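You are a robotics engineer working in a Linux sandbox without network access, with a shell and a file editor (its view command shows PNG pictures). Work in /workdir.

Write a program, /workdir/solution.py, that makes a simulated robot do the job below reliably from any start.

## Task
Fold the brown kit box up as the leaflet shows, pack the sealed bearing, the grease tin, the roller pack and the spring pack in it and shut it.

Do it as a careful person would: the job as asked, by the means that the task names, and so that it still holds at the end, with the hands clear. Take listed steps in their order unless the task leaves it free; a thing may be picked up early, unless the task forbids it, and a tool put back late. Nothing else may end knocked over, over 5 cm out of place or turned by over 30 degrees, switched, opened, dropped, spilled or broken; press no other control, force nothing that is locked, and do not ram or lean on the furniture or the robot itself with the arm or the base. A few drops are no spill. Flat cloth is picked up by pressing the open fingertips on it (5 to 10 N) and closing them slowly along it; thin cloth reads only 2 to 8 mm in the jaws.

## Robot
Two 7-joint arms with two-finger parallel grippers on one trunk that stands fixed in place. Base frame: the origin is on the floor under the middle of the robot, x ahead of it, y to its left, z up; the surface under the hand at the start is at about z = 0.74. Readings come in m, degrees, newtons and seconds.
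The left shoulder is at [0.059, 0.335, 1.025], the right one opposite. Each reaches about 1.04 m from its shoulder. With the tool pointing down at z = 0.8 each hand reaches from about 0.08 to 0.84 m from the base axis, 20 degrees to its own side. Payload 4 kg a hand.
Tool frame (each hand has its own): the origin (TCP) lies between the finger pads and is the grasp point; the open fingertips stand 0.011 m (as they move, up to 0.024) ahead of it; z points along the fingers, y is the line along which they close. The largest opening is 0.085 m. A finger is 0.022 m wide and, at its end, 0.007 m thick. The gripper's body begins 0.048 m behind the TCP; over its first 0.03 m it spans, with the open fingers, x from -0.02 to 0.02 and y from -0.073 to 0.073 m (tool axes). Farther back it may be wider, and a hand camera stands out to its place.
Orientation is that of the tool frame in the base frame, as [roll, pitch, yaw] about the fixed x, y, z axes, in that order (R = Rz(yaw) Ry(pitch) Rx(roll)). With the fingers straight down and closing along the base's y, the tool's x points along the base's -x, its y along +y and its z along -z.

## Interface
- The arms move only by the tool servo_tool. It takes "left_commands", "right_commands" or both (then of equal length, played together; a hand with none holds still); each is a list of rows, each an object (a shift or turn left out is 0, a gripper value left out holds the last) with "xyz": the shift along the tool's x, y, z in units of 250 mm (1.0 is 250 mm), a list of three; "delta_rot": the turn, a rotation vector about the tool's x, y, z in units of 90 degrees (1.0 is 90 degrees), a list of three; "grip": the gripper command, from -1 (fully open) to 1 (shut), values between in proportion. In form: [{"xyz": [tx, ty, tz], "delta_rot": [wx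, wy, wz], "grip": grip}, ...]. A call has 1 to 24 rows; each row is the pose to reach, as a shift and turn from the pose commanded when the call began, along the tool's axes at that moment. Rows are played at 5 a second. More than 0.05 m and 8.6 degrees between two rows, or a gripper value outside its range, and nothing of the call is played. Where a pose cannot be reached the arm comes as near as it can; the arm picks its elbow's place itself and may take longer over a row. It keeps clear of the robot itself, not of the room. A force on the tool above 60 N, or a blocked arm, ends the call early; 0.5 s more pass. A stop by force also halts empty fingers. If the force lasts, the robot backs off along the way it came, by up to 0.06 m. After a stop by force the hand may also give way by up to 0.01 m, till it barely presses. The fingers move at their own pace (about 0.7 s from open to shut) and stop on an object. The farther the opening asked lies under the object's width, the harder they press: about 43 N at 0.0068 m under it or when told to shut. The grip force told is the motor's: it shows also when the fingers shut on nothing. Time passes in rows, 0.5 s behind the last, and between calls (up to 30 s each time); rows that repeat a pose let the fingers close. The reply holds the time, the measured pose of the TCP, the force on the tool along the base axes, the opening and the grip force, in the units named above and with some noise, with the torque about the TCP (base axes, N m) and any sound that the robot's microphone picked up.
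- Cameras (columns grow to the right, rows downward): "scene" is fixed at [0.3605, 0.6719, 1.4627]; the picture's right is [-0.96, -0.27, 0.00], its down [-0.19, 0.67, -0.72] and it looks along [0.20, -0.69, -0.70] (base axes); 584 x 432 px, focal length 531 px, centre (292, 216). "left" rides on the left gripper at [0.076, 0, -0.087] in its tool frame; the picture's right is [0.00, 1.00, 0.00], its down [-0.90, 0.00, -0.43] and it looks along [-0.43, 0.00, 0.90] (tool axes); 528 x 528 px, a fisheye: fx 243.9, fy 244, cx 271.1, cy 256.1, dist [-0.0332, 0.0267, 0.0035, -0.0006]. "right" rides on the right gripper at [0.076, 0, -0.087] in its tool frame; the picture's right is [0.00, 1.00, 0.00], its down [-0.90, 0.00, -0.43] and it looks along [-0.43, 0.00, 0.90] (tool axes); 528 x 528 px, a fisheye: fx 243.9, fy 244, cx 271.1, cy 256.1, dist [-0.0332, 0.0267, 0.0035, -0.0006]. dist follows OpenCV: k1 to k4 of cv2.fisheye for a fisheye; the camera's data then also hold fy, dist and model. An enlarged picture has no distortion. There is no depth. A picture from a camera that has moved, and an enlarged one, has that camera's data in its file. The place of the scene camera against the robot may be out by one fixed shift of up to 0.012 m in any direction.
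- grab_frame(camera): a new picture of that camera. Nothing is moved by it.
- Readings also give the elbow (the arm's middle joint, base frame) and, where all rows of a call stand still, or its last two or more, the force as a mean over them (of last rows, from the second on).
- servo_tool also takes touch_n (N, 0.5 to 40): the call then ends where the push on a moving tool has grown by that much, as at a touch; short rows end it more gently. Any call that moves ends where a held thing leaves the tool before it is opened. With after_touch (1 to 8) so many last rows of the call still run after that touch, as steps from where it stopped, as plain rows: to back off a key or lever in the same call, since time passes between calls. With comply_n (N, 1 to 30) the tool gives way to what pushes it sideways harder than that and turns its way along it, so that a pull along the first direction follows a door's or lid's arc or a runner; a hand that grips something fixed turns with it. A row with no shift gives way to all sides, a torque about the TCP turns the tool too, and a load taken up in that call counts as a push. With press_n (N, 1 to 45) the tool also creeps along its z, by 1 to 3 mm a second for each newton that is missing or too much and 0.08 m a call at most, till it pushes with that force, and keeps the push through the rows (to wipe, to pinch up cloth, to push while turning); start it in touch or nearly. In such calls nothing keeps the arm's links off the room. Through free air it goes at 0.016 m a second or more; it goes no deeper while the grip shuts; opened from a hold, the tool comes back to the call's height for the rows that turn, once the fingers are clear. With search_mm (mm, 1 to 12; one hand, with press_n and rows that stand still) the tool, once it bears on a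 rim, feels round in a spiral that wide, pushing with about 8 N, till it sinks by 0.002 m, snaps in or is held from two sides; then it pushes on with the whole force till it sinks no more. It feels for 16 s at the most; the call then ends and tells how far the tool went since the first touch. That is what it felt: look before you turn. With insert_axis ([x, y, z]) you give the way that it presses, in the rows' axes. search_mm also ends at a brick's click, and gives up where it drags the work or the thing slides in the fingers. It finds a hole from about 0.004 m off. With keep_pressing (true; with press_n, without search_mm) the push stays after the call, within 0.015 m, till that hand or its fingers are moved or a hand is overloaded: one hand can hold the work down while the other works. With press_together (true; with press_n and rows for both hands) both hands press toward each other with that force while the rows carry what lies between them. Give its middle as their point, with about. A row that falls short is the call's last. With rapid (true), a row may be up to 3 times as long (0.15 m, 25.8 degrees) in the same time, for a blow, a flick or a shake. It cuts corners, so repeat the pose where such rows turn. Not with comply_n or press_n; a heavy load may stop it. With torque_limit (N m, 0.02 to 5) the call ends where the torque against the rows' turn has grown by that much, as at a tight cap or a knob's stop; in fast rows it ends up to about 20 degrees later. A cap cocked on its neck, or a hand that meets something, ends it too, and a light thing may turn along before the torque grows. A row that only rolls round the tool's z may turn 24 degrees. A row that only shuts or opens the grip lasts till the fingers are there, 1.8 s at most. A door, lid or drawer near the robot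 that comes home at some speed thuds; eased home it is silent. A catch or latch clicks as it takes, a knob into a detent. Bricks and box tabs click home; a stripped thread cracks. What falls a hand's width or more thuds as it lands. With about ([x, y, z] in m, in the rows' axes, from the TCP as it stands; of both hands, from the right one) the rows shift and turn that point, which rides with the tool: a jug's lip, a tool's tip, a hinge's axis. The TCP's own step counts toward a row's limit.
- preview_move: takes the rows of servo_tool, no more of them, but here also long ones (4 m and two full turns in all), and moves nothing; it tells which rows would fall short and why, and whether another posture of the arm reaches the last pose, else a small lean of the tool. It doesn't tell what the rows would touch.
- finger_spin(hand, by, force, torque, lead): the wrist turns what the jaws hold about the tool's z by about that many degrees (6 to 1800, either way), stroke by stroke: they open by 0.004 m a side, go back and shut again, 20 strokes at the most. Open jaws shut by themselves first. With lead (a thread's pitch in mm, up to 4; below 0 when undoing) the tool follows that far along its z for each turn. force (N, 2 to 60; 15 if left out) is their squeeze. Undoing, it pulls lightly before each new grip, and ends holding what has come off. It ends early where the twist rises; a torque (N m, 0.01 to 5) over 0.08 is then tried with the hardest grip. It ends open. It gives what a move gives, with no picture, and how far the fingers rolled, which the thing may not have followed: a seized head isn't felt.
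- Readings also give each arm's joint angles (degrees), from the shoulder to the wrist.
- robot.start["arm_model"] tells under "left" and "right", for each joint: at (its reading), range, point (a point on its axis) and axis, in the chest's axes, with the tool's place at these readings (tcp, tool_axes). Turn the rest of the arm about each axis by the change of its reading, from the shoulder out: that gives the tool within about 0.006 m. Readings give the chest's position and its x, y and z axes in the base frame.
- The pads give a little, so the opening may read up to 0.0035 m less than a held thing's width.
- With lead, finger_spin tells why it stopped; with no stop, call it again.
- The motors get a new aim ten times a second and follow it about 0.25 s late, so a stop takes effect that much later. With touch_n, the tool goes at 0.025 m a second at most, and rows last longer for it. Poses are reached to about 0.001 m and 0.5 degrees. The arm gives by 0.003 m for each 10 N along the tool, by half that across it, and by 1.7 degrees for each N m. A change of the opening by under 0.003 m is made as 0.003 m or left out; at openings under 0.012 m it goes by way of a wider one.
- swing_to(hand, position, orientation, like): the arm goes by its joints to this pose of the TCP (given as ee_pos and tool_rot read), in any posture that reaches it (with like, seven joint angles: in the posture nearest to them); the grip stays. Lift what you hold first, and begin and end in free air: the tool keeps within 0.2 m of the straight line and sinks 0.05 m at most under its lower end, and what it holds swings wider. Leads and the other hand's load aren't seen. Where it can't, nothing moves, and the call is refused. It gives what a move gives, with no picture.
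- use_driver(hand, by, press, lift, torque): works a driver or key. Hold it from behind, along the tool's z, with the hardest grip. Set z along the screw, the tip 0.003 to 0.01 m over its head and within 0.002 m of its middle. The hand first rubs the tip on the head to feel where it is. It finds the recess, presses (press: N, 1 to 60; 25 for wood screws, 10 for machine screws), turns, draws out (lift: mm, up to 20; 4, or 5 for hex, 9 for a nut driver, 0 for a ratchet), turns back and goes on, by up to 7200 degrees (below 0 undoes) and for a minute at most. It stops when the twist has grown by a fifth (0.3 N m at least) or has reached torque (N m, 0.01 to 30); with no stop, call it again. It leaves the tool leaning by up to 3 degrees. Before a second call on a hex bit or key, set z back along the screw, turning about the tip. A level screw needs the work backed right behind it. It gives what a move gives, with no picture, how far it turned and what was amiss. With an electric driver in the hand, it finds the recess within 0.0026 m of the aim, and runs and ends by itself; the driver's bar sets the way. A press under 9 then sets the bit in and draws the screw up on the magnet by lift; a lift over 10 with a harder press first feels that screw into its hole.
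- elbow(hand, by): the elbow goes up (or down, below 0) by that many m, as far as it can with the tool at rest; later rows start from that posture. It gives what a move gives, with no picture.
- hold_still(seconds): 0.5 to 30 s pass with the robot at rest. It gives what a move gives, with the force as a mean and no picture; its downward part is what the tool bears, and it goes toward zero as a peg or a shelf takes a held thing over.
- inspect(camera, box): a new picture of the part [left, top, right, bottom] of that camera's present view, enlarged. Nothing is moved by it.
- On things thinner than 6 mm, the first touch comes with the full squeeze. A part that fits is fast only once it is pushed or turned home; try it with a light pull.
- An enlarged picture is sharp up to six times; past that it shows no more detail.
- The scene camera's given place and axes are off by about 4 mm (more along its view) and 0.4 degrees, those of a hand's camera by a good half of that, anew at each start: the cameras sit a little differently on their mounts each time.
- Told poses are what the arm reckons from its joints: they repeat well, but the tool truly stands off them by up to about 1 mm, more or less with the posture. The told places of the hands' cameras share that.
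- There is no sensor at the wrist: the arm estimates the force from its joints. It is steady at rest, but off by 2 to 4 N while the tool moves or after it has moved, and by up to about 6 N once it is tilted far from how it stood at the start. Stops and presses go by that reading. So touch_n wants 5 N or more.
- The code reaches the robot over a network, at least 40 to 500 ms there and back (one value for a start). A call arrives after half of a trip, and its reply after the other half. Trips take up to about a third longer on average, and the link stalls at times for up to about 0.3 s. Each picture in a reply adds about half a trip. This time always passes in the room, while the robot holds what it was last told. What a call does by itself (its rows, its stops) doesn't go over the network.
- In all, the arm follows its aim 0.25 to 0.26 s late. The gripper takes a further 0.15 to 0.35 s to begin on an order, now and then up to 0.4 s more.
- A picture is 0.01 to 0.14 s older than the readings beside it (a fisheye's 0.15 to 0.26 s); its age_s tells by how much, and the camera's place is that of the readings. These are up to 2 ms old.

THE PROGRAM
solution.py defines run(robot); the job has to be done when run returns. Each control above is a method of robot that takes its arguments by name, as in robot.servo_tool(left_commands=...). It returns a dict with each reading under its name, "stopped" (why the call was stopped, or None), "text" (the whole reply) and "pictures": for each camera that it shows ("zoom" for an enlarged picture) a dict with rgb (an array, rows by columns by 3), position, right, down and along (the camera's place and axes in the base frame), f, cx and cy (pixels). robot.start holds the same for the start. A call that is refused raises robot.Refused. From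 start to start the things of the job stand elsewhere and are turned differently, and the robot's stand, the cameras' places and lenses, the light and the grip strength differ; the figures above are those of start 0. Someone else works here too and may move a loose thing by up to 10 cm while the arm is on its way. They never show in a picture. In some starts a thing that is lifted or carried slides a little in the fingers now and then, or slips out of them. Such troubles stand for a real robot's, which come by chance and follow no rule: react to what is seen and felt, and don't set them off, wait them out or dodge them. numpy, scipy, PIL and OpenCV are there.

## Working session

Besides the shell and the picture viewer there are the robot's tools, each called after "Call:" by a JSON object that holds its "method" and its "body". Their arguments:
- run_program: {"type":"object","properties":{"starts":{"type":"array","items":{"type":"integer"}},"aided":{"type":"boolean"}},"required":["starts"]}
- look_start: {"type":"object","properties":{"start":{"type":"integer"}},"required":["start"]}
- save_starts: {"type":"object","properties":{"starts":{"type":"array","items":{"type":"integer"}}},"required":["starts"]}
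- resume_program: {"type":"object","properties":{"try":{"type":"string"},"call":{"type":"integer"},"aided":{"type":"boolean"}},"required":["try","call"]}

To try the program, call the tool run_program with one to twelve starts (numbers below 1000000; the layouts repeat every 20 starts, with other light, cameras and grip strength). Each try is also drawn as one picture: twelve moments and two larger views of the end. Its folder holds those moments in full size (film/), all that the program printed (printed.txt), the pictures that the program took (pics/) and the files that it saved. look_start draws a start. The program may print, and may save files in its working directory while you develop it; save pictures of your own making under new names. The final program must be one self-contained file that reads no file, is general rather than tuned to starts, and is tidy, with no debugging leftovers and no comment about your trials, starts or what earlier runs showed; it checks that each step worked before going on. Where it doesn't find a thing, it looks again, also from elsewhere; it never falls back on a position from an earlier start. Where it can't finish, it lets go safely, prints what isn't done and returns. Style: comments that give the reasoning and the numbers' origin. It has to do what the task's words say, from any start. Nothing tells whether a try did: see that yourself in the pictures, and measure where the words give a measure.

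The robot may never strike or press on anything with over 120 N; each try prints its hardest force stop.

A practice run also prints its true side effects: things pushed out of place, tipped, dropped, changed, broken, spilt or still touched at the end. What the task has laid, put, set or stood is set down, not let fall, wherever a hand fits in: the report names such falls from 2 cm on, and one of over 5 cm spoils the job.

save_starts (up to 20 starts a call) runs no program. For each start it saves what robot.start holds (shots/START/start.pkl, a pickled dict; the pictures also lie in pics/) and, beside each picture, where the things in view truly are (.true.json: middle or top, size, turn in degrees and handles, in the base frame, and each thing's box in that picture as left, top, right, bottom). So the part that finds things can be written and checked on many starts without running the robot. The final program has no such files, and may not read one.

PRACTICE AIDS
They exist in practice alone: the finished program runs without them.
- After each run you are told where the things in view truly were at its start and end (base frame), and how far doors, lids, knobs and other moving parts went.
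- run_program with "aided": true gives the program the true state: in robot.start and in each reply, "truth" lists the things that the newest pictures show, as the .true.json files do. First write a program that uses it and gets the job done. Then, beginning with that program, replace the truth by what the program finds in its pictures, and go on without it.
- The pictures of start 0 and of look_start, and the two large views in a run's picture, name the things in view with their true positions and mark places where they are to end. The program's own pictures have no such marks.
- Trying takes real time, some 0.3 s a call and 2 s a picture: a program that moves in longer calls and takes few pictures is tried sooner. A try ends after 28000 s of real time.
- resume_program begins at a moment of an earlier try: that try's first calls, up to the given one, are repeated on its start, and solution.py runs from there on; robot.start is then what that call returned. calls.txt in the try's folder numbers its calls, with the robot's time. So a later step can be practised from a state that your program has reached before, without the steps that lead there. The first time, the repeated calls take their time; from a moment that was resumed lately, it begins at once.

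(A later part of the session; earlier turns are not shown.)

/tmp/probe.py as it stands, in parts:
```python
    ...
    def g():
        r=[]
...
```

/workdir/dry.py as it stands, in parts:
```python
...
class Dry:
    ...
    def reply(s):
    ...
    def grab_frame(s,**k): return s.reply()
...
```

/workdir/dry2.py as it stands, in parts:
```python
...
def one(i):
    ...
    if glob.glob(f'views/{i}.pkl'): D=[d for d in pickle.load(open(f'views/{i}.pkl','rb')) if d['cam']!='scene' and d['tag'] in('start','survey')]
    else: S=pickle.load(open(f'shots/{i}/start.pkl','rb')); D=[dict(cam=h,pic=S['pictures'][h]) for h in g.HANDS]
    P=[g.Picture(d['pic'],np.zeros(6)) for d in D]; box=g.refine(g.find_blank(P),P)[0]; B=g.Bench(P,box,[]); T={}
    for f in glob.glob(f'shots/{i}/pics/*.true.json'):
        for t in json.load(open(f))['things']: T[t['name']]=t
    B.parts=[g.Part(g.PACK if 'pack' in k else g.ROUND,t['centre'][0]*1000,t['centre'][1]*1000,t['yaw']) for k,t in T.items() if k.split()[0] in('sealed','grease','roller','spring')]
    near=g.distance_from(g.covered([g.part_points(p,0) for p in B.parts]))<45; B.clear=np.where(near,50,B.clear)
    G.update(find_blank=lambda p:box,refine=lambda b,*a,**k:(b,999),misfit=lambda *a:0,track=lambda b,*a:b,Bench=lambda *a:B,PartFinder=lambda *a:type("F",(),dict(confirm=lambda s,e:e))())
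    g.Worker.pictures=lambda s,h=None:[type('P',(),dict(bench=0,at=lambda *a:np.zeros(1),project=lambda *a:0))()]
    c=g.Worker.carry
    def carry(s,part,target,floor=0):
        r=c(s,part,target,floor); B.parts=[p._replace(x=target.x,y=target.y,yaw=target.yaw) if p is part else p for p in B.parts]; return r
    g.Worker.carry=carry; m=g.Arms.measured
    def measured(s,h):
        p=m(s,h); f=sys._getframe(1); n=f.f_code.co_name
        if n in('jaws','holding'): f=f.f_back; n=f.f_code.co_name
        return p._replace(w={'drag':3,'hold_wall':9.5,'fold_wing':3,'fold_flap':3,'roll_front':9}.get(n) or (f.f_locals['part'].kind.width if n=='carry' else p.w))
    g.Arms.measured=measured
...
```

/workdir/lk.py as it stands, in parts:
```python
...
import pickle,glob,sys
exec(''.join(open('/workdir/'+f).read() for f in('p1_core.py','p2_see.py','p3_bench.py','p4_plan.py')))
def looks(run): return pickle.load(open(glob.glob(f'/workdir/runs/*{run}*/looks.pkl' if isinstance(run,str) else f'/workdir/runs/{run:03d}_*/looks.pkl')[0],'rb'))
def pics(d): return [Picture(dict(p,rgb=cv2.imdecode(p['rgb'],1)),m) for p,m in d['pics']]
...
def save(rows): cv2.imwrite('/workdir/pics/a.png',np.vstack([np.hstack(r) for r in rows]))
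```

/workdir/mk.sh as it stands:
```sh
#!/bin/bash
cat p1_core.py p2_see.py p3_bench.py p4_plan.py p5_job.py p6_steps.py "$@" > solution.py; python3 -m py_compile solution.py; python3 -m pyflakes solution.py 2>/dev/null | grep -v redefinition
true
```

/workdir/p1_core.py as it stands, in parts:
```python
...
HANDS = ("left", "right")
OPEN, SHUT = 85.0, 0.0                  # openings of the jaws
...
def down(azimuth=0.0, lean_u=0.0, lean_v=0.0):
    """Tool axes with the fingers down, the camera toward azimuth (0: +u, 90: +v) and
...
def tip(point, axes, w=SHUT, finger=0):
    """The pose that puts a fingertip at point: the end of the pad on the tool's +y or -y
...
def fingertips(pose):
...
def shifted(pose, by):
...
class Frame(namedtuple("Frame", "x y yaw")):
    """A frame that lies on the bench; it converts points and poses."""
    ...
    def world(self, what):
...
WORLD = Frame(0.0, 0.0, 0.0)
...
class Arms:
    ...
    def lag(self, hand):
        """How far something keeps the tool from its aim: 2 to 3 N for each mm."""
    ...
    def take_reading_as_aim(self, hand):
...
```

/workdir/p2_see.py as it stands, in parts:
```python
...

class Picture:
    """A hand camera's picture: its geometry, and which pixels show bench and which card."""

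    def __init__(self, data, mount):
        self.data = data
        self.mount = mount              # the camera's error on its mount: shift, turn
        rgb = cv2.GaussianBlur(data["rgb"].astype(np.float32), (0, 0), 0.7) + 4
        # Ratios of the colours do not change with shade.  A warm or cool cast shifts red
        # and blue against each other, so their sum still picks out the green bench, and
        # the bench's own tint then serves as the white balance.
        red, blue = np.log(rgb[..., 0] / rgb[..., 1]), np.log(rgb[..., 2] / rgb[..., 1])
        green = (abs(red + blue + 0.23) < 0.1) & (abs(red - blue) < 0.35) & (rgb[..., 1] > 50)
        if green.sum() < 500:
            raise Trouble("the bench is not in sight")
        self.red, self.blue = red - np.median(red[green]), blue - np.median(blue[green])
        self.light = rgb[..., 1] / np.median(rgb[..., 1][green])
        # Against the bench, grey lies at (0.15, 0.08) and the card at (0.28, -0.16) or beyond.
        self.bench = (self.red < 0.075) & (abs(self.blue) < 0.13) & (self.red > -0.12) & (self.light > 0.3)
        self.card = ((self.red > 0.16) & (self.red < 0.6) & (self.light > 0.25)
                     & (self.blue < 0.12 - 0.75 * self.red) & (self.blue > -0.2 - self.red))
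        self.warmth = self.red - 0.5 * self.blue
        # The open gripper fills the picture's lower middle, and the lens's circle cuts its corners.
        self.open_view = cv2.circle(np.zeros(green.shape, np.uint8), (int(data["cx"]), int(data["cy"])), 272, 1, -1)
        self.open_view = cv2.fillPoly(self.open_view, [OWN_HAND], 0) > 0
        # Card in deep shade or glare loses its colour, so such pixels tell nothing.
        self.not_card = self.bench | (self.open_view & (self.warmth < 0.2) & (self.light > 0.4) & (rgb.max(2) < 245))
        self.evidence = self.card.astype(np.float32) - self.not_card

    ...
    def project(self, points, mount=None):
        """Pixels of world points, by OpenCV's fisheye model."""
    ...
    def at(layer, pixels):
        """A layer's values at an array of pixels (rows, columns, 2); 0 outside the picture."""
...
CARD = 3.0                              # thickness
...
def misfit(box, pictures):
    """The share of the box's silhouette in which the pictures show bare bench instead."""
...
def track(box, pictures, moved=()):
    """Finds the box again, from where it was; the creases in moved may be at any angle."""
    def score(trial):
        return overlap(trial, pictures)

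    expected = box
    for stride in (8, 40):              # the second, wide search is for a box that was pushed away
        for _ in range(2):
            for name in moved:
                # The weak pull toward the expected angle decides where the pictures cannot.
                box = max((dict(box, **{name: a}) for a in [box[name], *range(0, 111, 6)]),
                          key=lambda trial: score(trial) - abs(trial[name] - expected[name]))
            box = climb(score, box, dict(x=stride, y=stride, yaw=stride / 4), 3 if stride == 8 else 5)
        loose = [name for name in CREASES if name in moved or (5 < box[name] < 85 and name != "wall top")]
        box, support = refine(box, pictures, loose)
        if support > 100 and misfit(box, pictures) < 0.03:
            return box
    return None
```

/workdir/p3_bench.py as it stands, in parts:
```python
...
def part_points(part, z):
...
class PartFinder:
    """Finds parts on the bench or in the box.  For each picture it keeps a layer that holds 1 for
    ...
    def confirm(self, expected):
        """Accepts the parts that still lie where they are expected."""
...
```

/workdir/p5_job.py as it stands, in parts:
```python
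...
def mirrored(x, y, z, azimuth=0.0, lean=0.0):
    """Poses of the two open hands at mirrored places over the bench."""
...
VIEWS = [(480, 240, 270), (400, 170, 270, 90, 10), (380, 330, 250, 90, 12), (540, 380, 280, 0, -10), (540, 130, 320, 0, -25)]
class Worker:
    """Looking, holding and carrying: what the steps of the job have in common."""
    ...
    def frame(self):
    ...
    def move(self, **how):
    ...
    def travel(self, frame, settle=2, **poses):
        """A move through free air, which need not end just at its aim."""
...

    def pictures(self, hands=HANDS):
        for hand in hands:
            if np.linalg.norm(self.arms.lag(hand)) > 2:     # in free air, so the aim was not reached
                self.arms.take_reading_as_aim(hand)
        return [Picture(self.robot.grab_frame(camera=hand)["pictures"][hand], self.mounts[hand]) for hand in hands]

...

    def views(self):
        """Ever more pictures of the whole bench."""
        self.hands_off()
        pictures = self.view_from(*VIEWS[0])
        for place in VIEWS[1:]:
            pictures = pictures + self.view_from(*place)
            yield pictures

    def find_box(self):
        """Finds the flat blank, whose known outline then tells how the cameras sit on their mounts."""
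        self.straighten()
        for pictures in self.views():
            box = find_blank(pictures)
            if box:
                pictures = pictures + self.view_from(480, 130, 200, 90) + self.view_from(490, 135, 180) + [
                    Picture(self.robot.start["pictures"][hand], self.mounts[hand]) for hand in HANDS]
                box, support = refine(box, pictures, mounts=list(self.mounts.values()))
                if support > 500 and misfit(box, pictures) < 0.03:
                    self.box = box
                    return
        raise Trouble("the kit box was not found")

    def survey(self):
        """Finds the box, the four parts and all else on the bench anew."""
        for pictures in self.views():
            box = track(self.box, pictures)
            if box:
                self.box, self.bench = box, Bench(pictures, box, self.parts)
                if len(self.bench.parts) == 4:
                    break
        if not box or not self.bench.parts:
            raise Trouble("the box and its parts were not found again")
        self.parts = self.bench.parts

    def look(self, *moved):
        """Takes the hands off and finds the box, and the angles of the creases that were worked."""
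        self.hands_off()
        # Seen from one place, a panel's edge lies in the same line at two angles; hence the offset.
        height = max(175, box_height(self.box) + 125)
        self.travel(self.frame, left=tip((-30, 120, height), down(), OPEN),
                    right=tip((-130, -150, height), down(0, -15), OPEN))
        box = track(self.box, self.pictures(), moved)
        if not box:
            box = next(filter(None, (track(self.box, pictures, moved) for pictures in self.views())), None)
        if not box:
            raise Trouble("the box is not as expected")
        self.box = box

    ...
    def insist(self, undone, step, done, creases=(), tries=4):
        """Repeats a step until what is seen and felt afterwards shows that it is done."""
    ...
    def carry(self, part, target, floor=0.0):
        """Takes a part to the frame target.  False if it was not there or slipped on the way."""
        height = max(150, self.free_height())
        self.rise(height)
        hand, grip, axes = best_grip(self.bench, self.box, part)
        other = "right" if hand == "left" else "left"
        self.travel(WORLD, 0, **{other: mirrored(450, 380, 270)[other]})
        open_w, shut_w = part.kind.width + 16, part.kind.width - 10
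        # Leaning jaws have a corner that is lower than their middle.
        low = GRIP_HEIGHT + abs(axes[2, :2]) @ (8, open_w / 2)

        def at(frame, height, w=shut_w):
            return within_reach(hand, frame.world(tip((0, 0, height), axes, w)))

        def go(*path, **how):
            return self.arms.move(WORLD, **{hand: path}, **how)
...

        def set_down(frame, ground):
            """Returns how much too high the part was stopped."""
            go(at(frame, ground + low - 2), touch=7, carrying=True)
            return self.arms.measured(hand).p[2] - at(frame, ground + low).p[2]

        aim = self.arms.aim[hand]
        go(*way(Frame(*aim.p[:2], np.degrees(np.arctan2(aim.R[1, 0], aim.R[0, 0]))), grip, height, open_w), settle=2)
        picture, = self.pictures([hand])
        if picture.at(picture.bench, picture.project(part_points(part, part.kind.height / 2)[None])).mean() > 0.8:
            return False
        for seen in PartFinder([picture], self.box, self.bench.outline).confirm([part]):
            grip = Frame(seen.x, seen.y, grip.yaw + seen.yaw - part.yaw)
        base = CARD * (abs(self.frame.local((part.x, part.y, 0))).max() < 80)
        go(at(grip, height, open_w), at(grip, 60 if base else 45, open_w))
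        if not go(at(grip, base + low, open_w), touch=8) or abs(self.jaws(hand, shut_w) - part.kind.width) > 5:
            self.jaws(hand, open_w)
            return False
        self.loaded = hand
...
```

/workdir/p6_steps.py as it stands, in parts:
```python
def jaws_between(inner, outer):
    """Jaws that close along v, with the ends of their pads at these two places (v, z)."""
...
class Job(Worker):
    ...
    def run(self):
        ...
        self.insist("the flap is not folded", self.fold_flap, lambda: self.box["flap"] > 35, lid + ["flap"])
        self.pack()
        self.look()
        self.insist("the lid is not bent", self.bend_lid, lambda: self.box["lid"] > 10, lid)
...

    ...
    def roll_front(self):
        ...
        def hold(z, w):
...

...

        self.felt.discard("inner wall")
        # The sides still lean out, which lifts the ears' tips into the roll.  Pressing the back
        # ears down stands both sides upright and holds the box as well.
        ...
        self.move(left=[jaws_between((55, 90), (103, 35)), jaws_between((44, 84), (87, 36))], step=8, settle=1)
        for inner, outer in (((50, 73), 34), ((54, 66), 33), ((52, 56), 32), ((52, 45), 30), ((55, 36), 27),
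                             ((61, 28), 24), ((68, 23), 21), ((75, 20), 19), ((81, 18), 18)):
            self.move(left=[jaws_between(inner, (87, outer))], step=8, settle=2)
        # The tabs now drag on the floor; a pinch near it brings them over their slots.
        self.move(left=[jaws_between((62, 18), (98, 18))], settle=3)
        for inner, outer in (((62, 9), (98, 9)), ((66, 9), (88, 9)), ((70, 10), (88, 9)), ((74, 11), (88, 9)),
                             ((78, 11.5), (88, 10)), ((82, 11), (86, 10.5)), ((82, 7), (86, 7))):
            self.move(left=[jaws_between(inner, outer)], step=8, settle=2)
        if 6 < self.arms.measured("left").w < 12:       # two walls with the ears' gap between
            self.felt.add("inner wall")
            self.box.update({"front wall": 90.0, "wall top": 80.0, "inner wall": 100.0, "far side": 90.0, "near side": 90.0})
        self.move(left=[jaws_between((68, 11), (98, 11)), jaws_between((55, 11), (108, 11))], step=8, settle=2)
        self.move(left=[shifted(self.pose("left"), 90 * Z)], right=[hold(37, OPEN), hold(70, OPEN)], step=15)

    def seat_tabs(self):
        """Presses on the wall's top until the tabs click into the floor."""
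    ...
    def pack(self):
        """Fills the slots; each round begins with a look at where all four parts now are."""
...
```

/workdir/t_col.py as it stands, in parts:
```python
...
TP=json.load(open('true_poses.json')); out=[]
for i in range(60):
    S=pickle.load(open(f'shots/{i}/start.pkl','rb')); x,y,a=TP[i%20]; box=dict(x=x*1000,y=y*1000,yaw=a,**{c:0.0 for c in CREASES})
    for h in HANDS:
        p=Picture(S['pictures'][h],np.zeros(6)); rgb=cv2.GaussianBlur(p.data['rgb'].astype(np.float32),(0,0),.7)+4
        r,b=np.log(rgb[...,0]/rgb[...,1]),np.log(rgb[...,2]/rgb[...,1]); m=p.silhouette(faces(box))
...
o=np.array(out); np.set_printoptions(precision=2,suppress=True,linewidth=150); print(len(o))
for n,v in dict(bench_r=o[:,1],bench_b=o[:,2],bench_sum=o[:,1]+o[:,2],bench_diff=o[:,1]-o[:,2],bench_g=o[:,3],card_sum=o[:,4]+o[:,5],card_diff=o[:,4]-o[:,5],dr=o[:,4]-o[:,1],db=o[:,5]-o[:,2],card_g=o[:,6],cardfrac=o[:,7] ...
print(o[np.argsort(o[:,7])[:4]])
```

```bash
cd /workdir && python3 - <<'E'
s=open('p2_see.py').read()
s=s.replace("green = (abs(red + blue + 0.23) < 0.1) & (abs(red - blue) < 0.35) & (rgb[..., 1] > 50)","green = (abs(red + blue + 0.23) < 0.1) & (abs(red - blue + 0.04) < 0.26) & (rgb[..., 1] > 50)")
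open('p2_see.py','w').write(s)
s=open('t_col.py').read().replace('range(60)','range(100)').replace("print(o[np.argsort(o[:,7])[:4]])","print(o[np.argsort(o[:,7])[:4]]); print(o[np.argsort(o[:,8])[:3]])").replace("for n,v in dict(","for n,v in dict(bench_diff=o[:,1]-o[:,2],card_diff=o[:,4]-o[:,5],bench_g=o[:,3]).items() or dict(")
open('t_col.py','w').write(s)
from lk import *
rows=[[],[]]
for i,h in((89,'left'),(92,'left'),(23,'left'),(72,'right'),(90,'right')):
    p=Picture(pickle.load(open(f'shots/{i}/start.pkl','rb'))['pictures'][h],np.zeros(6))
    rows[0].append(cv2.resize(p.data['rgb'][...,::-1],(250,250))); rows[1].append(cv2.resize(np.uint8(p.bench[...,None]*np.array([60,160,60])+p.card[...,None]*np.array([60,140,220])),(250,250)))
save(rows)
E
python3 t_col.py
```

```text
Traceback (most recent call last):
  File "<stdin>", line 9, in <module>
  File "<string>", line 234, in __init__
lk.Trouble: the bench is not in sight
Traceback (most recent call last):
  File "/workdir/t_col.py", line 7, in <module>
    p=Picture(S['pictures'][h],np.zeros(6)); rgb=cv2.GaussianBlur(p.data['rgb'].astype(np.float32),(0,0),.7)+4
  File "<string>", line 234, in __init__
lk.Trouble: the bench is not in sight
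```

View /workdir/pics/a.png

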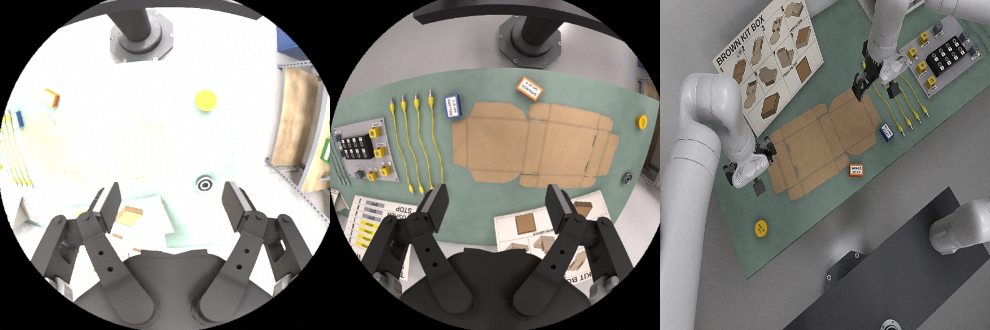

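```bash
cd /workdir && python3 - <<'E'
s=open('p2_see.py').read()
a=s[s.index("        green = (abs(red + blue"):s.index("        self.red, self.blue =")]
s=s.replace(a,'''        green = (abs(red + blue + 0.23) < 0.09) & (rgb[..., 1] > 50) & self.open_view
        if green.sum() < 3000:
            raise Unreadable
        # Some card passes that test too, but it is warmer by 0.46.
        green &= abs(red - blue - np.percentile((red - blue)[green], 12)) < 0.2
        if np.median(rgb.max(2)[green]) > 248:
            raise Unreadable
''')
b=s[s.index("        # The open gripper fills"):s.index("        # Card in deep shade")]
s=s.replace(b,'')
s=s.replace("        rgb = cv2.GaussianBlur(",b.replace("green.shape",'data["rgb"].shape[:2]')+"        rgb = cv2.GaussianBlur(")
s=s.replace("class Picture:",'''class Unreadable(Exception):
    """A picture shows too little of the bench, or is too bright, to tell colours in it."""


class Picture:''')
open('p2_see.py','w').write(s)
s=open('t_col.py').read().replace("p=Picture(S['pictures'][h],np.zeros(6)); rgb","try: p=Picture(S['pictures'][h],np.zeros(6))\n        except Unreadable: print('unreadable',i,h); continue\n        rgb")
open('t_col.py','w').write(s)
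from lk import *
rows=[[],[]]
for i,h in((89,'left'),(92,'left'),(23,'left'),(72,'right'),(90,'right')):
    d=pickle.load(open(f'shots/{i}/start.pkl','rb'))['pictures'][h]
    rows[0].append(cv2.resize(d['rgb'][...,::-1],(240,240)))
    try: p=Picture(d,np.zeros(6)); rows[1].append(cv2.resize(np.uint8(p.bench[...,None]*np.array([60,160,60])+p.card[...,None]*np.array([60,140,220])),(240,240)))
    except Unreadable: rows[1].append(rows[0][-1]*0)
save(rows)
D=looks('066_start7')
for k in (11,16,18): print(misfit(D[k]['box'],pics(D[k])))
E
python3 t_col.py
```

```text
0.0
7.337362768386973e-05
3.62568434792067e-05
unreadable 54 left
199
bench_diff [-0.2  -0.16 -0.1  -0.03  0.05  0.11  0.27]
card_diff [0.26 0.3  0.35 0.43 0.52 0.57 0.73]
bench_g [120.41 136.43 144.88 166.72 189.21 203.85 231.07]
[[ 89.    -0.08  -0.16 231.07   0.01  -0.32 254.47   0.12   0.77]
 [ 90.    -0.11  -0.1  201.2    0.17  -0.27 215.13   0.99   0.84]
 [ 80.    -0.08  -0.12 170.41   0.19  -0.29 180.52   1.     0.78]
 [ 96.    -0.09  -0.09 205.01   0.17  -0.25 213.57   1.     0.91]]
[[ 72.    -0.22  -0.05 172.34   0.07  -0.22 199.61   1.     0.59]
 [ 12.    -0.13  -0.08 156.89   0.15  -0.26 168.8    1.     0.6 ]
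 [ 73.    -0.16  -0.09 143.19   0.13  -0.28 153.01   1.     0.6 ]]
```

View /workdir/pics/a.png

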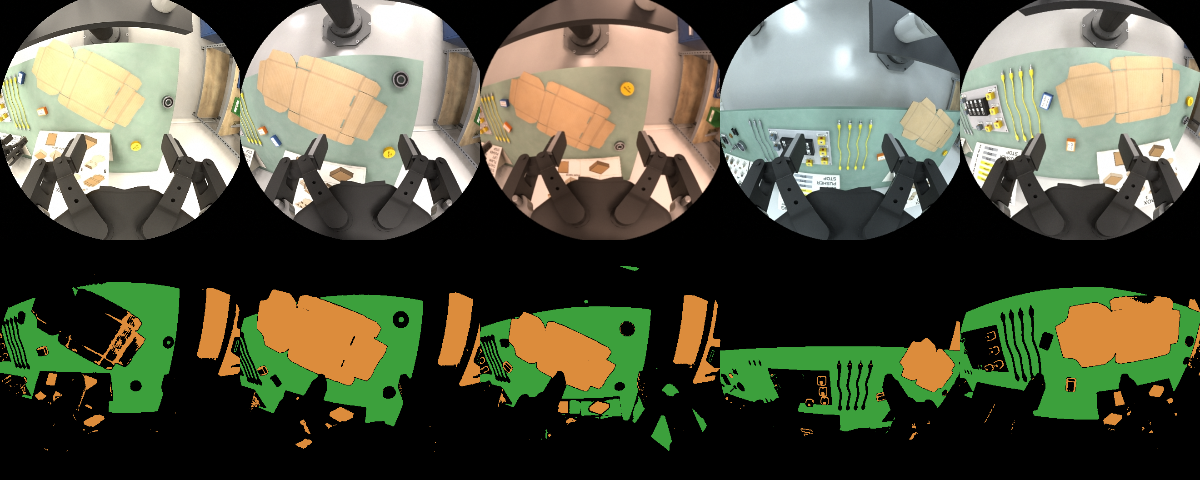

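```bash
cd /workdir && cat > ed.py <<'E'
def sub(f,a,b,n=1):
    s=open('/workdir/'+f).read(); assert s.count(a)>=1,(f,a[:60]); open('/workdir/'+f,'w').write(s.replace(a,b) if n==0 else s.replace(a,b,n))
def span(f,a,z,b):
    s=open('/workdir/'+f).read(); i=s.index(a); j=s.index(z,i); open('/workdir/'+f,'w').write(s[:i]+b+s[j:])
E
python3 - <<'E'
from ed import *
sub('p2_see.py','np.median(rgb.max(2)[green]) > 248','np.median(rgb[..., 1][green]) > 238')
sub('p2_see.py','''        self.warmth =''','''        # In a bright picture the card's red is cut off, but it still lacks blue.
        self.card |= (rgb[..., 0] > 252) & (self.red > 0.02) & (abs(self.blue + 0.2) < 0.1)
        self.bench &= ~self.card
        self.warmth =''')
span('p5_job.py','    def pictures(self','    def views(self','''    def read(self, pictures):
        """Those of the hands' pictures that can be read."""
        readable = {}
        for hand in set(HANDS) & set(pictures):
            with suppress(Unreadable):
                readable[hand] = Picture(pictures[hand], self.mounts[hand])
        return [readable[hand] for hand in HANDS if hand in readable]

    def pictures(self, hand):
        if np.linalg.norm(self.arms.lag(hand)) > 2:     # in free air, so the aim was not reached
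            self.arms.take_reading_as_aim(hand)
        return self.read(self.robot.grab_frame(camera=hand)["pictures"])

    def stand_aside(self, hand):
        self.travel(WORLD, 0, **{hand: mirrored(450, 380, 270)[hand]})

    def view_from(self, frame, **poses):
        """Pictures from these poses.  Where one camera is dazzled, the other stands in for it."""
        self.travel(frame, **poses)
        pictures = {hand: self.pictures(hand) for hand in HANDS}
        for hand, other in (HANDS, HANDS[::-1]):
            if pictures[hand] and not pictures[other]:
                self.stand_aside(other)
                pose = frame.world(poses[other])
                self.travel(WORLD, **{hand: shifted(pose, (np.clip(pose.p[1], -130, 130) - pose.p[1]) * Y)})
                pictures[other] = self.pictures(hand)
                self.travel(frame, 0, **{hand: poses[hand]})
                break
        return pictures["left"] + pictures["right"]

''')
span('p5_job.py','    def read(self','    def pictures(self','''    def read(self, reply, hand):
        """The hand's picture in a list, which is empty if it cannot be read."""
        try:
            return [Picture(reply["pictures"][hand], self.mounts[hand])]
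        except Unreadable:
            return []

''')
sub('p5_job.py','self.read(self.robot.grab_frame(camera=hand)["pictures"])','self.read(self.robot.grab_frame(camera=hand), hand)')
sub('p5_job.py','''        pictures = self.view_from(*VIEWS[0])
        for place in VIEWS[1:]:
            pictures = pictures + self.view_from(*place)
            yield pictures
''','''        pictures = []
        for place in VIEWS:
            pictures = pictures + self.view_from(WORLD, **mirrored(*place))
            if len(pictures) >= 4:
                yield pictures
''')
span('p5_job.py','                pictures = pictures + self.view_from(480','                box, support','''                for place in ((480, 130, 200, 90), (490, 135, 180)):
                    pictures = pictures + self.view_from(WORLD, **mirrored(*place))
                pictures += self.read(self.robot.start, "left") + self.read(self.robot.start, "right")
''')
span('p5_job.py','        self.travel(self.frame, left=tip((-30','        if not box:','''        pictures = self.view_from(self.frame, left=tip((-30, 120, height), down(), OPEN),
                                  right=tip((-130, -150, height), down(0, -15), OPEN))
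        box = pictures and track(self.box, pictures, moved)
''')
sub('p5_job.py','''        """Finds the box, the four parts and all else on the bench anew."""
''','''        """Finds the box, the four parts and all else on the bench anew."""
        box = None
''')
span('p5_job.py','        other = "right" if hand','        open_w, shut_w','''        self.stand_aside("right" if hand == "left" else "left")
''')
span('p5_job.py','        picture, = self.pictures([hand])','        base = CARD','''        for picture in self.pictures(hand):     # someone may have moved it meanwhile
            if picture.at(picture.bench, picture.project(part_points(part, part.kind.height / 2)[None])).mean() > 0.8:
                return False
            for seen in PartFinder([picture], self.box, self.bench.outline).confirm([part]):
                grip = Frame(seen.x, seen.y, grip.yaw + seen.yaw - part.yaw)
''')
span('p6_steps.py','        for inner, outer in (((50, 73), 34)','        self.move(left=[shifted(self.pose("left"), 90 * Z)], right=[hold(37','''        for inner, outer in (((50, 73), 34), ((54, 66), 33), ((52, 56), 32), ((52, 45), 30), ((55, 36), 27),
                             ((61, 28), 24), ((68, 23), 21), ((75, 20), 19), ((79, 19), 18)):
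            self.move(left=[jaws_between(inner, (87, outer))], step=8, settle=2)
            if self.arms.measured("left").w > max(self.arms.aim["left"].w + 6, 28):
                break                   # the panel has jammed, but it is bent enough for the next try
        else:
            self.move(left=[jaws_between((62, 18), (98, 18))], settle=3)
            if any(pinch() for _ in range(3)):
                self.felt.add("inner wall")
                self.box.update({"front wall": 90.0, "wall top": 80.0, "inner wall": 100.0,
                                 "far side": 90.0, "near side": 90.0})
            self.move(left=[jaws_between((68, 12), (98, 12))], step=8, settle=2)
        z = max(12, fingertips(self.pose("left"))[2] - 10)
        self.move(left=[jaws_between((50, z), (108, z))], step=8, settle=2)
''')
sub('p6_steps.py','''        self.felt.discard("inner wall")
''','''        def pinch():
            """Brings the tabs, which drag on the floor, over their slots.  The inner pad rises
            as it pushes; if it dragged the wall down, they would wedge."""
            for v, z, outer in ((62, 7.6, 95), (68, 9, 92.5), (72, 10.3, 90.5), (75, 11.2, 89), (79, 11.8, 87.5), (82, 12, 86)):
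                self.move(left=[jaws_between((v, z), (outer, 12))], step=8, settle=2)
            return 6 < self.arms.measured("left").w < 11.5      # two walls with the ears' gap between

        self.felt.discard("inner wall")
''')
sub('p6_steps.py','''        self.pack()
''','''        self.felt.discard("tabs")       # holding the box by its front wall has lifted them a little
        self.insist("the tabs are not in their slots", self.seat_tabs, lambda: "tabs" in self.felt)
        self.pack()
''')
sub('dry2.py',"g.Worker.pictures=lambda s,h=None","g.Worker.read=g.Worker.pictures=lambda s,*h")
E
python3 t_col.py | tail -7 | head -2; ./mk.sh dev.py; timeout 500 python3 dry2.py 2 14 2>&1 | cut -c1-300
```

```text
[[ 89.    -0.08  -0.16 231.07   0.01  -0.32 254.47   0.94   0.77]
 [ 80.    -0.08  -0.12 170.41   0.19  -0.29 180.52   1.     0.78]
Not done: the inner wall is not rolled in
2 t637 calls 350 GAP 0 fold_side:1275 GAP 1 fold_side:1276 GAP 7 fold_side:1285
14 t708 calls 381 GAP 0 fold_side:1275 GAP 1 fold_side:1276 GAP 7 fold_side:1285
```

```bash
cd /workdir && sed -i "s/'roll_front':9}/'roll_front':9,'pinch':9}/" dry2.py && timeout 500 python3 dry2.py 2 2>&1 | cut -c1-200
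```

```text
2 t779 calls 390 GAP 0 fold_side:1275 GAP 1 fold_side:1276 GAP 7 fold_side:1285
```

Call:
{"method": "run_program", "body": {"starts": [54,89,23,72], "aided": true}}

```text
start 54: the program ran to its end; ended at 1699 s after 862 calls; force stops 0; side effects: none; picture: runs/072_start54/film.png
truly, at the start (base frame, m): brown kit box middle [0.576, -0.012, 0.741], turned 176.0 degrees; sealed bearing middle [0.682, 0.298, 0.749], turned -146.0 degrees; brown kit box inside top [0.576, -0.014, 0.743], turned 176.0 degrees; grease tin middle [0.448, 0.281, 0.75], turned -159.0 degrees; roller pack middle [0.449, -0.339, 0.751], turned -174.0 degrees; spring pack middle [0.406, -0.148, 0.751], turned -122.0 degrees; brown kit box inner wall middle [0.587, 0.154, 0.741], turned to 0.0 degrees (shut 90.0, open 0.0); brown kit box right front ear middle [0.478, 0.107, 0.741], turned to -0.0 degrees (shut 90.0, open 0.0); brown kit box wall top middle [0.585, 0.127, 0.741], turned to -0.0 degrees (shut 90.0, open 0.0); brown kit box right lid wing middle [0.466, -0.226, 0.741], turned to 0.0 degrees (shut 90.0, open 0.0); brown kit box lid middle [0.562, -0.229, 0.741], turned to 0.0 degrees (shut 90.0, open 0.0); brown kit box front wall middle [0.584, 0.099, 0.741], turned to -0.0 degrees (shut 90.0, open 0.0); brown kit box right back ear middle [0.464, -0.116, 0.741], turned to 0.0 degrees (shut 90.0, open 0.0); brown kit box lid flap middle [0.556, -0.33, 0.741], turned to 0.0 degrees (shut 90.0, open 0.0); brown kit box back wall middle [0.569, -0.123, 0.741], turned to -0.0 degrees (shut 90.0, open 0.0); brown kit box left lid wing middle [0.658, -0.238, 0.741], turned to 0.0 degrees (shut 90.0, open 0.0)
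truly, at the end (base frame, m): brown kit box inside top [0.538, -0.012, 0.743], turned -180.0 degrees; brown kit box wall top middle [0.537, 0.073, 0.791], turned to 89.4 degrees (shut 90.0, open 0.0); brown kit box lid flap middle [0.537, 0.066, 0.769], turned to 89.5 degrees (shut 90.0, open 0.0); brown kit box front wall middle [0.537, 0.077, 0.766], turned to 89.4 degrees (shut 90.0, open 0.0); brown kit box inner wall middle [0.537, 0.07, 0.766], turned to 89.8 degrees (shut 90.0, open 0.0); brown kit box lid middle [0.538, -0.015, 0.79], turned to 90.6 degrees (shut 90.0, open 0.0); brown kit box right lid wing middle [0.46, -0.013, 0.771], turned to 87.7 degrees (shut 90.0, open 0.0); brown kit box right side middle [0.456, -0.011, 0.766], turned to 89.2 degrees (shut 90.0, open 0.0); brown kit box back wall middle [0.538, -0.097, 0.766], turned to 89.7 degrees (shut 90.0, open 0.0); brown kit box left lid wing middle [0.615, -0.012, 0.771], turned to 87.7 degrees (shut 90.0, open 0.0); brown kit box left side middle [0.62, -0.01, 0.766], turned to 89.2 degrees (shut 90.0, open 0.0); yellow plug middle [0.419, -0.402, 0.747], turned -90.0 degrees; yellow plug middle [0.419, -0.448, 0.747], turned -90.0 degrees; yellow lead middle [0.572, -0.402, 0.743]; yellow lead middle [0.572, -0.448, 0.743]; yellow plug middle [0.419, -0.494, 0.747], turned -90.0 degrees
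truly, parts that move: brown kit box inner wall turns from 90 (shut) to 0 (open) degrees: 0 at the start, 0 to 104.3 on the way, 89.8 at the end; brown kit box right front ear turns from 90 (shut) to 0 (open) degrees: -0 at the start, -1.3 to 172 on the way, 89.6 at the end; brown kit box wall top turns from 90 (shut) to 0 (open) degrees: -0 at the start, -0 to 98.1 on the way, 89.4 at the end; brown kit box right lid wing turns from 90 (shut) to 0 (open) degrees: 0 at the start, -0.1 to 103.7 on the way, 87.7 at the end; brown kit box lid turns from 90 (shut) to 0 (open) degrees: 0 at the start, -0.3 to 90.6 on the way, 90.6 at the end; brown kit box front wall turns from 90 (shut) to 0 (open) degrees: -0 at the start, -0 to 98.6 on the way, 89.4 at the end; brown kit box right back ear turns from 90 (shut) to 0 (open) degrees: 0 at the start, -1.3 to 169 on the way, 91.7 at the end; brown kit box lid flap turns from 90 (shut) to 0 (open) degrees: 0 at the start, -1.6 to 103.7 on the way, 89.5 at the end
The box is folded, packed and shut.

start 89: the program ran to its end; ended at 1026 s after 529 calls; force stops 0; side effects: none; picture: runs/072_start89/film.png
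truly, at the start (base frame, m): brown kit box middle [0.439, 0.063, 0.741], turned 149.0 degrees; sealed bearing middle [0.48, 0.36, 0.749], turned 136.0 degrees; brown kit box inside top [0.438, 0.062, 0.743], turned 149.0 degrees; grease tin middle [0.704, 0.237, 0.75], turned 138.0 degrees; roller pack middle [0.33, -0.337, 0.751], turned -32.0 degrees; spring pack middle [0.518, -0.227, 0.751], turned -83.0 degrees; brown kit box left back ear middle [0.471, -0.086, 0.741], turned to 0.0 degrees (shut 90.0, open 0.0); brown kit box left lid wing middle [0.405, -0.175, 0.741], turned to 0.0 degrees (shut 90.0, open 0.0); box leaflet middle [0.731, -0.091, 0.873], turned -89.0 degrees; brown kit box left side middle [0.529, 0.008, 0.741], turned to -0.0 degrees (shut 90.0, open 0.0); brown kit box back wall middle [0.381, -0.031, 0.741], turned to -0.0 degrees (shut 90.0, open 0.0); brown kit box lid middle [0.325, -0.122, 0.741], turned to 0.0 degrees (shut 90.0, open 0.0); yellow lead middle [0.472, -0.402, 0.743]; brown kit box right front ear middle [0.407, 0.215, 0.741], turned to -0.0 degrees (shut 90.0, open 0.0); brown kit box front wall middle [0.497, 0.158, 0.741], turned to -0.0 degrees (shut 90.0, open 0.0); brown kit box lid flap middle [0.272, -0.208, 0.741], turned to 0.0 degrees (shut 90.0, open 0.0)
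truly, at the end (base frame, m): brown kit box inside top [0.444, 0.102, 0.743], turned -172.0 degrees; brown kit box wall top middle [0.432, 0.186, 0.791], turned to 89.2 degrees (shut 90.0, open 0.0); brown kit box lid flap middle [0.433, 0.18, 0.769], turned to 90.6 degrees (shut 90.0, open 0.0); brown kit box right front ear middle [0.38, 0.179, 0.766], turned to 89.6 degrees (shut 90.0, open 0.0); brown kit box front wall middle [0.431, 0.19, 0.766], turned to 89.4 degrees (shut 90.0, open 0.0); brown kit box inner wall middle [0.432, 0.183, 0.766], turned to 90.0 degrees (shut 90.0, open 0.0); brown kit box lid middle [0.444, 0.099, 0.79], turned to 89.7 degrees (shut 90.0, open 0.0); brown kit box right lid wing middle [0.367, 0.091, 0.771], turned to 87.7 degrees (shut 90.0, open 0.0); brown kit box right side middle [0.363, 0.092, 0.766], turned to 89.2 degrees (shut 90.0, open 0.0); brown kit box back wall middle [0.456, 0.018, 0.766], turned to 90.6 degrees (shut 90.0, open 0.0); brown kit box left lid wing middle [0.521, 0.114, 0.771], turned to 87.7 degrees (shut 90.0, open 0.0); brown kit box left side middle [0.525, 0.116, 0.766], turned to 89.2 degrees (shut 90.0, open 0.0); yellow plug middle [0.319, -0.402, 0.747], turned -90.0 degrees; box leaflet middle [0.731, -0.091, 0.873], turned -89.0 degrees; yellow lead middle [0.472, -0.402, 0.743]; yellow plug middle [0.319, -0.448, 0.747], turned -90.0 degrees
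truly, parts that move: brown kit box left back ear turns from 90 (shut) to 0 (open) degrees: 0 at the start, -0.1 to 170.8 on the way, 95 at the end; brown kit box left lid wing turns from 90 (shut) to 0 (open) degrees: 0 at the start, 0 to 98.8 on the way, 87.7 at the end; brown kit box left side turns from 90 (shut) to 0 (open) degrees: -0 at the start, -0 to 133.6 on the way, 89.2 at the end; brown kit box back wall turns from 90 (shut) to 0 (open) degrees: -0 at the start, -0.4 to 90.7 on the way, 90.6 at the end; brown kit box lid turns from 90 (shut) to 0 (open) degrees: 0 at the start, -1.2 to 89.7 on the way, 89.7 at the end; brown kit box right front ear turns from 90 (shut) to 0 (open) degrees: -0 at the start, -0 to 172 on the way, 89.6 at the end; brown kit box front wall turns from 90 (shut) to 0 (open) degrees: -0 at the start, -0 to 97.4 on the way, 89.4 at the end; brown kit box lid flap turns from 90 (shut) to 0 (open) degrees: 0 at the start, -0.8 to 103.9 on the way, 90.6 at the end
The box is folded, packed and shut.

start 23: the program ran to its end; ended at 1139 s after 565 calls; force stops 0; side effects: none; picture: runs/072_start23/film.png
truly, at the start (base frame, m): brown kit box middle [0.568, 0.016, 0.741], turned 152.0 degrees; sealed bearing middle [0.702, 0.244, 0.749], turned 133.0 degrees; brown kit box inside top [0.567, 0.014, 0.743], turned 152.0 degrees; grease tin middle [0.433, 0.254, 0.75], turned -131.0 degrees; roller pack middle [0.466, -0.343, 0.751], turned -97.0 degrees; spring pack middle [0.612, -0.391, 0.751], turned 43.0 degrees; brown kit box lid middle [0.466, -0.176, 0.741], turned to 0.0 degrees (shut 90.0, open 0.0); brown kit box left lid wing middle [0.549, -0.224, 0.741], turned to 0.0 degrees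 (shut 90.0, open 0.0); brown kit box lid flap middle [0.418, -0.266, 0.741], turned to 0.0 degrees (shut 90.0, open 0.0); brown kit box back wall middle [0.516, -0.082, 0.741], turned to -0.0 degrees (shut 90.0, open 0.0); brown kit box left back ear middle [0.609, -0.132, 0.741], turned to 0.0 degrees (shut 90.0, open 0.0); brown kit box right lid wing middle [0.38, -0.134, 0.741], turned to 0.0 degrees (shut 90.0, open 0.0); brown kit box right front ear middle [0.527, 0.165, 0.741], turned to -0.0 degrees (shut 90.0, open 0.0); brown kit box right side middle [0.474, 0.066, 0.741], turned to 0.0 degrees (shut 90.0, open 0.0); brown kit box right back ear middle [0.422, -0.032, 0.741], turned to 0.0 degrees (shut 90.0, open 0.0); brown kit box left side middle [0.662, -0.034, 0.741], turned to 0.0 degrees (shut 90.0, open 0.0)
truly, at the end (base frame, m): brown kit box middle [0.551, 0.042, 0.741], turned 179.0 degrees; sealed bearing middle [0.702, 0.244, 0.749], turned 133.0 degrees; brown kit box inside top [0.551, 0.04, 0.743], turned 179.0 degrees; grease tin middle [0.433, 0.254, 0.75], turned -131.0 degrees; roller pack middle [0.521, 0.004, 0.754], turned -1.0 degrees; spring pack middle [0.612, -0.391, 0.751], turned 43.0 degrees; brown kit box lid flap middle [0.547, -0.231, 0.867], turned to 52.1 degrees (shut 90.0, open 0.0); yellow plug middle [0.419, -0.452, 0.747], turned -90.0 degrees; yellow plug middle [0.419, -0.498, 0.747], turned -90.0 degrees; brown kit box right lid wing middle [0.458, -0.152, 0.821], turned to 47.9 degrees (shut 90.0, open 0.0); yellow lead middle [0.572, -0.452, 0.743]; brown kit box wall top middle [0.552, 0.125, 0.791], turned to 87.8 degrees (shut 90.0, open 0.0); yellow plug middle [0.419, -0.544, 0.747], turned -90.0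 degrees; yellow lead middle [0.572, -0.498, 0.743]; brown kit box lid middle [0.548, -0.158, 0.807], turned to -0.6 degrees (shut 90.0, open 0.0); brown kit box front wall middle [0.552, 0.129, 0.766], turned to 89.4 degrees (shut 90.0, open 0.0)
truly, parts that move: brown kit box lid turns from 90 (shut) to 0 (open) degrees: 0 at the start, -1.7 to 10.9 on the way, -0.6 at the end; brown kit box left lid wing turns from 90 (shut) to 0 (open) degrees: 0 at the start, -0.2 to 94 on the way, 46.4 at the end; brown kit box lid flap turns from 90 (shut) to 0 (open) degrees: 0 at the start, -0.5 to 104.2 on the way, 52.1 at the end; brown kit box back wall turns from 90 (shut) to 0 (open) degrees: -0 at the start, -0.1 to 30.4 on the way, 30.4 at the end; brown kit box left back ear turns from 90 (shut) to 0 (open) degrees: 0 at the start, -0.1 to 169.5 on the way, 94.8 at the end; brown kit box right lid wing turns from 90 (shut) to 0 (open) degrees: 0 at the start, 0 to 94.7 on the way, 47.9 at the end; brown kit box right front ear turns from 90 (shut) to 0 (open) degrees: -0 at the start, -0.5 to 171.1 on the way, 89.6 at the end; brown kit box right side turns from 90 (shut) to 0 (open) degrees: 0 at the start, 0 to 134.4 on the way, 89.1 at the end
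Not done: not all parts are packed

start 72: the program ran to its end; ended at 1028 s after 504 calls; force stops 0; side effects: none; picture: runs/072_start72/film.png
truly, at the start (base frame, m): brown kit box middle [0.552, 0.03, 0.741], turned 155.0 degrees; sealed bearing middle [0.473, 0.267, 0.749], turned 137.0 degrees; brown kit box inside top [0.552, 0.029, 0.743], turned 155.0 degrees; grease tin middle [0.758, 0.261, 0.75], turned -174.0 degrees; roller pack middle [0.729, -0.277, 0.751], turned -158.0 degrees; spring pack middle [0.676, -0.356, 0.751], turned 103.0 degrees; brown kit box right front ear middle [0.503, 0.177, 0.741], turned to -0.0 degrees (shut 90.0, open 0.0); brown kit box right side middle [0.456, 0.075, 0.741], turned to 0.0 degrees (shut 90.0, open 0.0); brown kit box front wall middle [0.599, 0.132, 0.741], turned to -0.0 degrees (shut 90.0, open 0.0); yellow plug middle [0.469, -0.59, 0.747], turned -90.0 degrees; brown kit box wall top middle [0.611, 0.157, 0.741], turned to -0.0 degrees (shut 90.0, open 0.0); yellow plug middle [0.469, -0.544, 0.747], turned -90.0 degrees; brown kit box right back ear middle [0.41, -0.026, 0.741], turned to 0.0 degrees (shut 90.0, open 0.0); brown kit box inner wall middle [0.622, 0.182, 0.741], turned to -0.0 degrees (shut 90.0, open 0.0); yellow plug middle [0.469, -0.498, 0.747], turned -90.0 degrees; yellow plug middle [0.469, -0.452, 0.747], turned -90.0 degrees
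truly, at the end (base frame, m): brown kit box middle [0.541, 0.014, 0.741], turned -179.0 degrees; sealed bearing middle [0.473, 0.267, 0.749], turned 137.0 degrees; brown kit box inside top [0.541, 0.013, 0.743], turned -179.0 degrees; grease tin middle [0.758, 0.261, 0.75], turned -174.0 degrees; roller pack middle [0.576, -0.024, 0.754], turned -179.0 degrees; spring pack middle [0.676, -0.356, 0.751], turned 103.0 degrees; brown kit box lid flap middle [0.543, -0.259, 0.866], turned to 52.2 degrees (shut 90.0, open 0.0); yellow plug middle [0.469, -0.452, 0.747], turned -90.0 degrees; brown kit box right lid wing middle [0.453, -0.182, 0.82], turned to 47.0 degrees (shut 90.0, open 0.0); yellow plug middle [0.469, -0.498, 0.747], turned -90.0 degrees; brown kit box lid middle [0.543, -0.186, 0.806], turned to -0.5 degrees (shut 90.0, open 0.0); yellow plug middle [0.469, -0.544, 0.747], turned -90.0 degrees; box leaflet middle [0.921, -0.054, 0.873], turned -100.0 degrees; yellow lead middle [0.622, -0.452, 0.743]; brown kit box left lid wing middle [0.633, -0.181, 0.82], turned to 46.7 degrees (shut 90.0, open 0.0); yellow plug middle [0.469, -0.59, 0.747], turned -90.0 degrees
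truly, parts that move: brown kit box right front ear turns from 90 (shut) to 0 (open) degrees: -0 at the start, -0.6 to 171.4 on the way, 89.6 at the end; brown kit box right side turns from 90 (shut) to 0 (open) degrees: 0 at the start, 0 to 134.5 on the way, 89.2 at the end; brown kit box front wall turns from 90 (shut) to 0 (open) degrees: -0 at the start, -0 to 98.5 on the way, 89.4 at the end; brown kit box wall top turns from 90 (shut) to 0 (open) degrees: -0 at the start, -0 to 98.8 on the way, 89.4 at the end; brown kit box right back ear turns from 90 (shut) to 0 (open) degrees: 0 at the start, -0.6 to 171 on the way, 99 at the end; brown kit box inner wall turns from 90 (shut) to 0 (open) degrees: -0 at the start, -0 to 109.3 on the way, 89.8 at the end; brown kit box left front ear turns from 90 (shut) to 0 (open) degrees: -0 at the start, -0 to 169 on the way, 89.6 at the end; brown kit box lid flap turns from 90 (shut) to 0 (open) degrees: 0 at the start, 0 to 104.5 on the way, 52.2 at the end
Not done: not all parts are packed
```

```bash
cd /workdir && ./ev.sh 070_ | grep -v "moved brown"
```

```text
== *070_*:  t
   tries: tail: cannot open '/workdir/runs/*070_*//printed.txt' for reading: No such file or directory
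grep: /workdir/runs/*070_*//log.txt: No such file or directory
grep: /workdir/runs/*070_*//log.txt: No such file or directory
cut: '/workdir/runs/*070_*//moves.txt': No such file or directory
```

```bash
cd /workdir && ./ev.sh 072_ 120 4 | grep -v "moved brown"; for s in 23 72; do grep -h "carry" runs/072_start$s/log.txt | head -5 | cut -c1-90; done; grep -h " carry" runs/072_start23/moves.txt | tail -9 | sed -E 's/ q\[[^]]*\]//g' | cut -c1-150
```

```text
== 072_start23: Not done: not all parts are packed t1114
   stop carry:1127 stopped in row 1 (left hand): the force on the tool changed by as much
   carry p [814. 144. 100.] -> [585.   3.  -1.] False
   moved box leaflet [0.901, 0.052, 0.873] -> [0.917, 0.053, 0.873] tilt 0
   tries: fold_side=5 roll_front=2 seat_tabs=2
== 072_start54: The box is folded, packed and shut. t1697
   carry p [ 409. -148.   54.] -> [384. 200.  54.] False
   MISSED view_from:982 arm can: row 1 (row 1: joint 6, 7 at its end (1 is at the shoulder); short by 0.009 m and 4.0 de
   tries: fold_side=5 roll_front=2 seat_tabs=2
== 072_start72: Not done: not all parts are packed t1016
   carry p [847. 202.  26.] -> [508. -23.   1.] False
   carry p [847. 203.  26.] -> [508. -23.   1.] False
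   tries: fold_side=5 roll_front=2 seat_tabs=2
== 072_start89: The box is folded, packed and shut. t1024
   carry r [480. 360.   0.] -> [474. 131.   9.] False
   tries: drag=2 roll_front=2 seat_tabs=2
   stop carry:1127 stopped in row 1 (left hand): the force on the tool changed by as much
   carry p [814. 144. 100.] -> [585.   3.  -1.] False
   stop carry:1127 stopped in row 1 (left hand): the force on the tool changed by as much
   carry p [844. 136. 114.] -> [586.   3.  -1.] False
   carry p [ 466. -344.   84.] -> [517.   4.  -1.] True
   carry p [ 730. -275.   22.] -> [576. -23.   1.] True
   carry p [847. 202.  26.] -> [508. -23.   1.] False
   carry p [847. 203.  26.] -> [508. -23.   1.] False
   carry p [847. 199.  26.] -> [508. -23.   1.] False
   carry p [843. 203.  26.] -> [508. -23.   1.] False
c547 carry:1126 l p[  5 322  45] lag[ 0.1  0.  -0.4] F[-1  1  2] w52.5 
c548 carry:1127 l p[  5 321   5] lag[ 0.1 -0.1 -0.1] F[-1  1  2] w52.5 
c549 carry:1127 l p[  5 321   2] lag[ 0.2 -0.1 -0.1] F[-1  1  2] w26.2 
c550 carry:1128 l p[  5 321   5] lag[ 0.2 -0.1 -0.1] F[-1  1  2] w52.5 
c559 carry:1119 l p[ 16 321 181] lag[-0.1  0.5 -0.8] F[1 0 1] w51.8 
c561 carry:1126 l p[ 17 321  45] lag[ 0.4 -0.3  0.2] F[2 0 1] w51.8 
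c562 carry:1127 l p[ 16 320   5] lag[ 0.1 -0.4 -0.4] F[2 1 2] w51.8 
c563 carry:1127 l p[ 16 320   1] lag[-0.4 -0.4 -0.8] F[2 0 2] w25.9 
c564 carry:1128 l p[ 16 320   4] lag[-0.4 -0.4 -0.8] F[2 0 2] w51.8 
```

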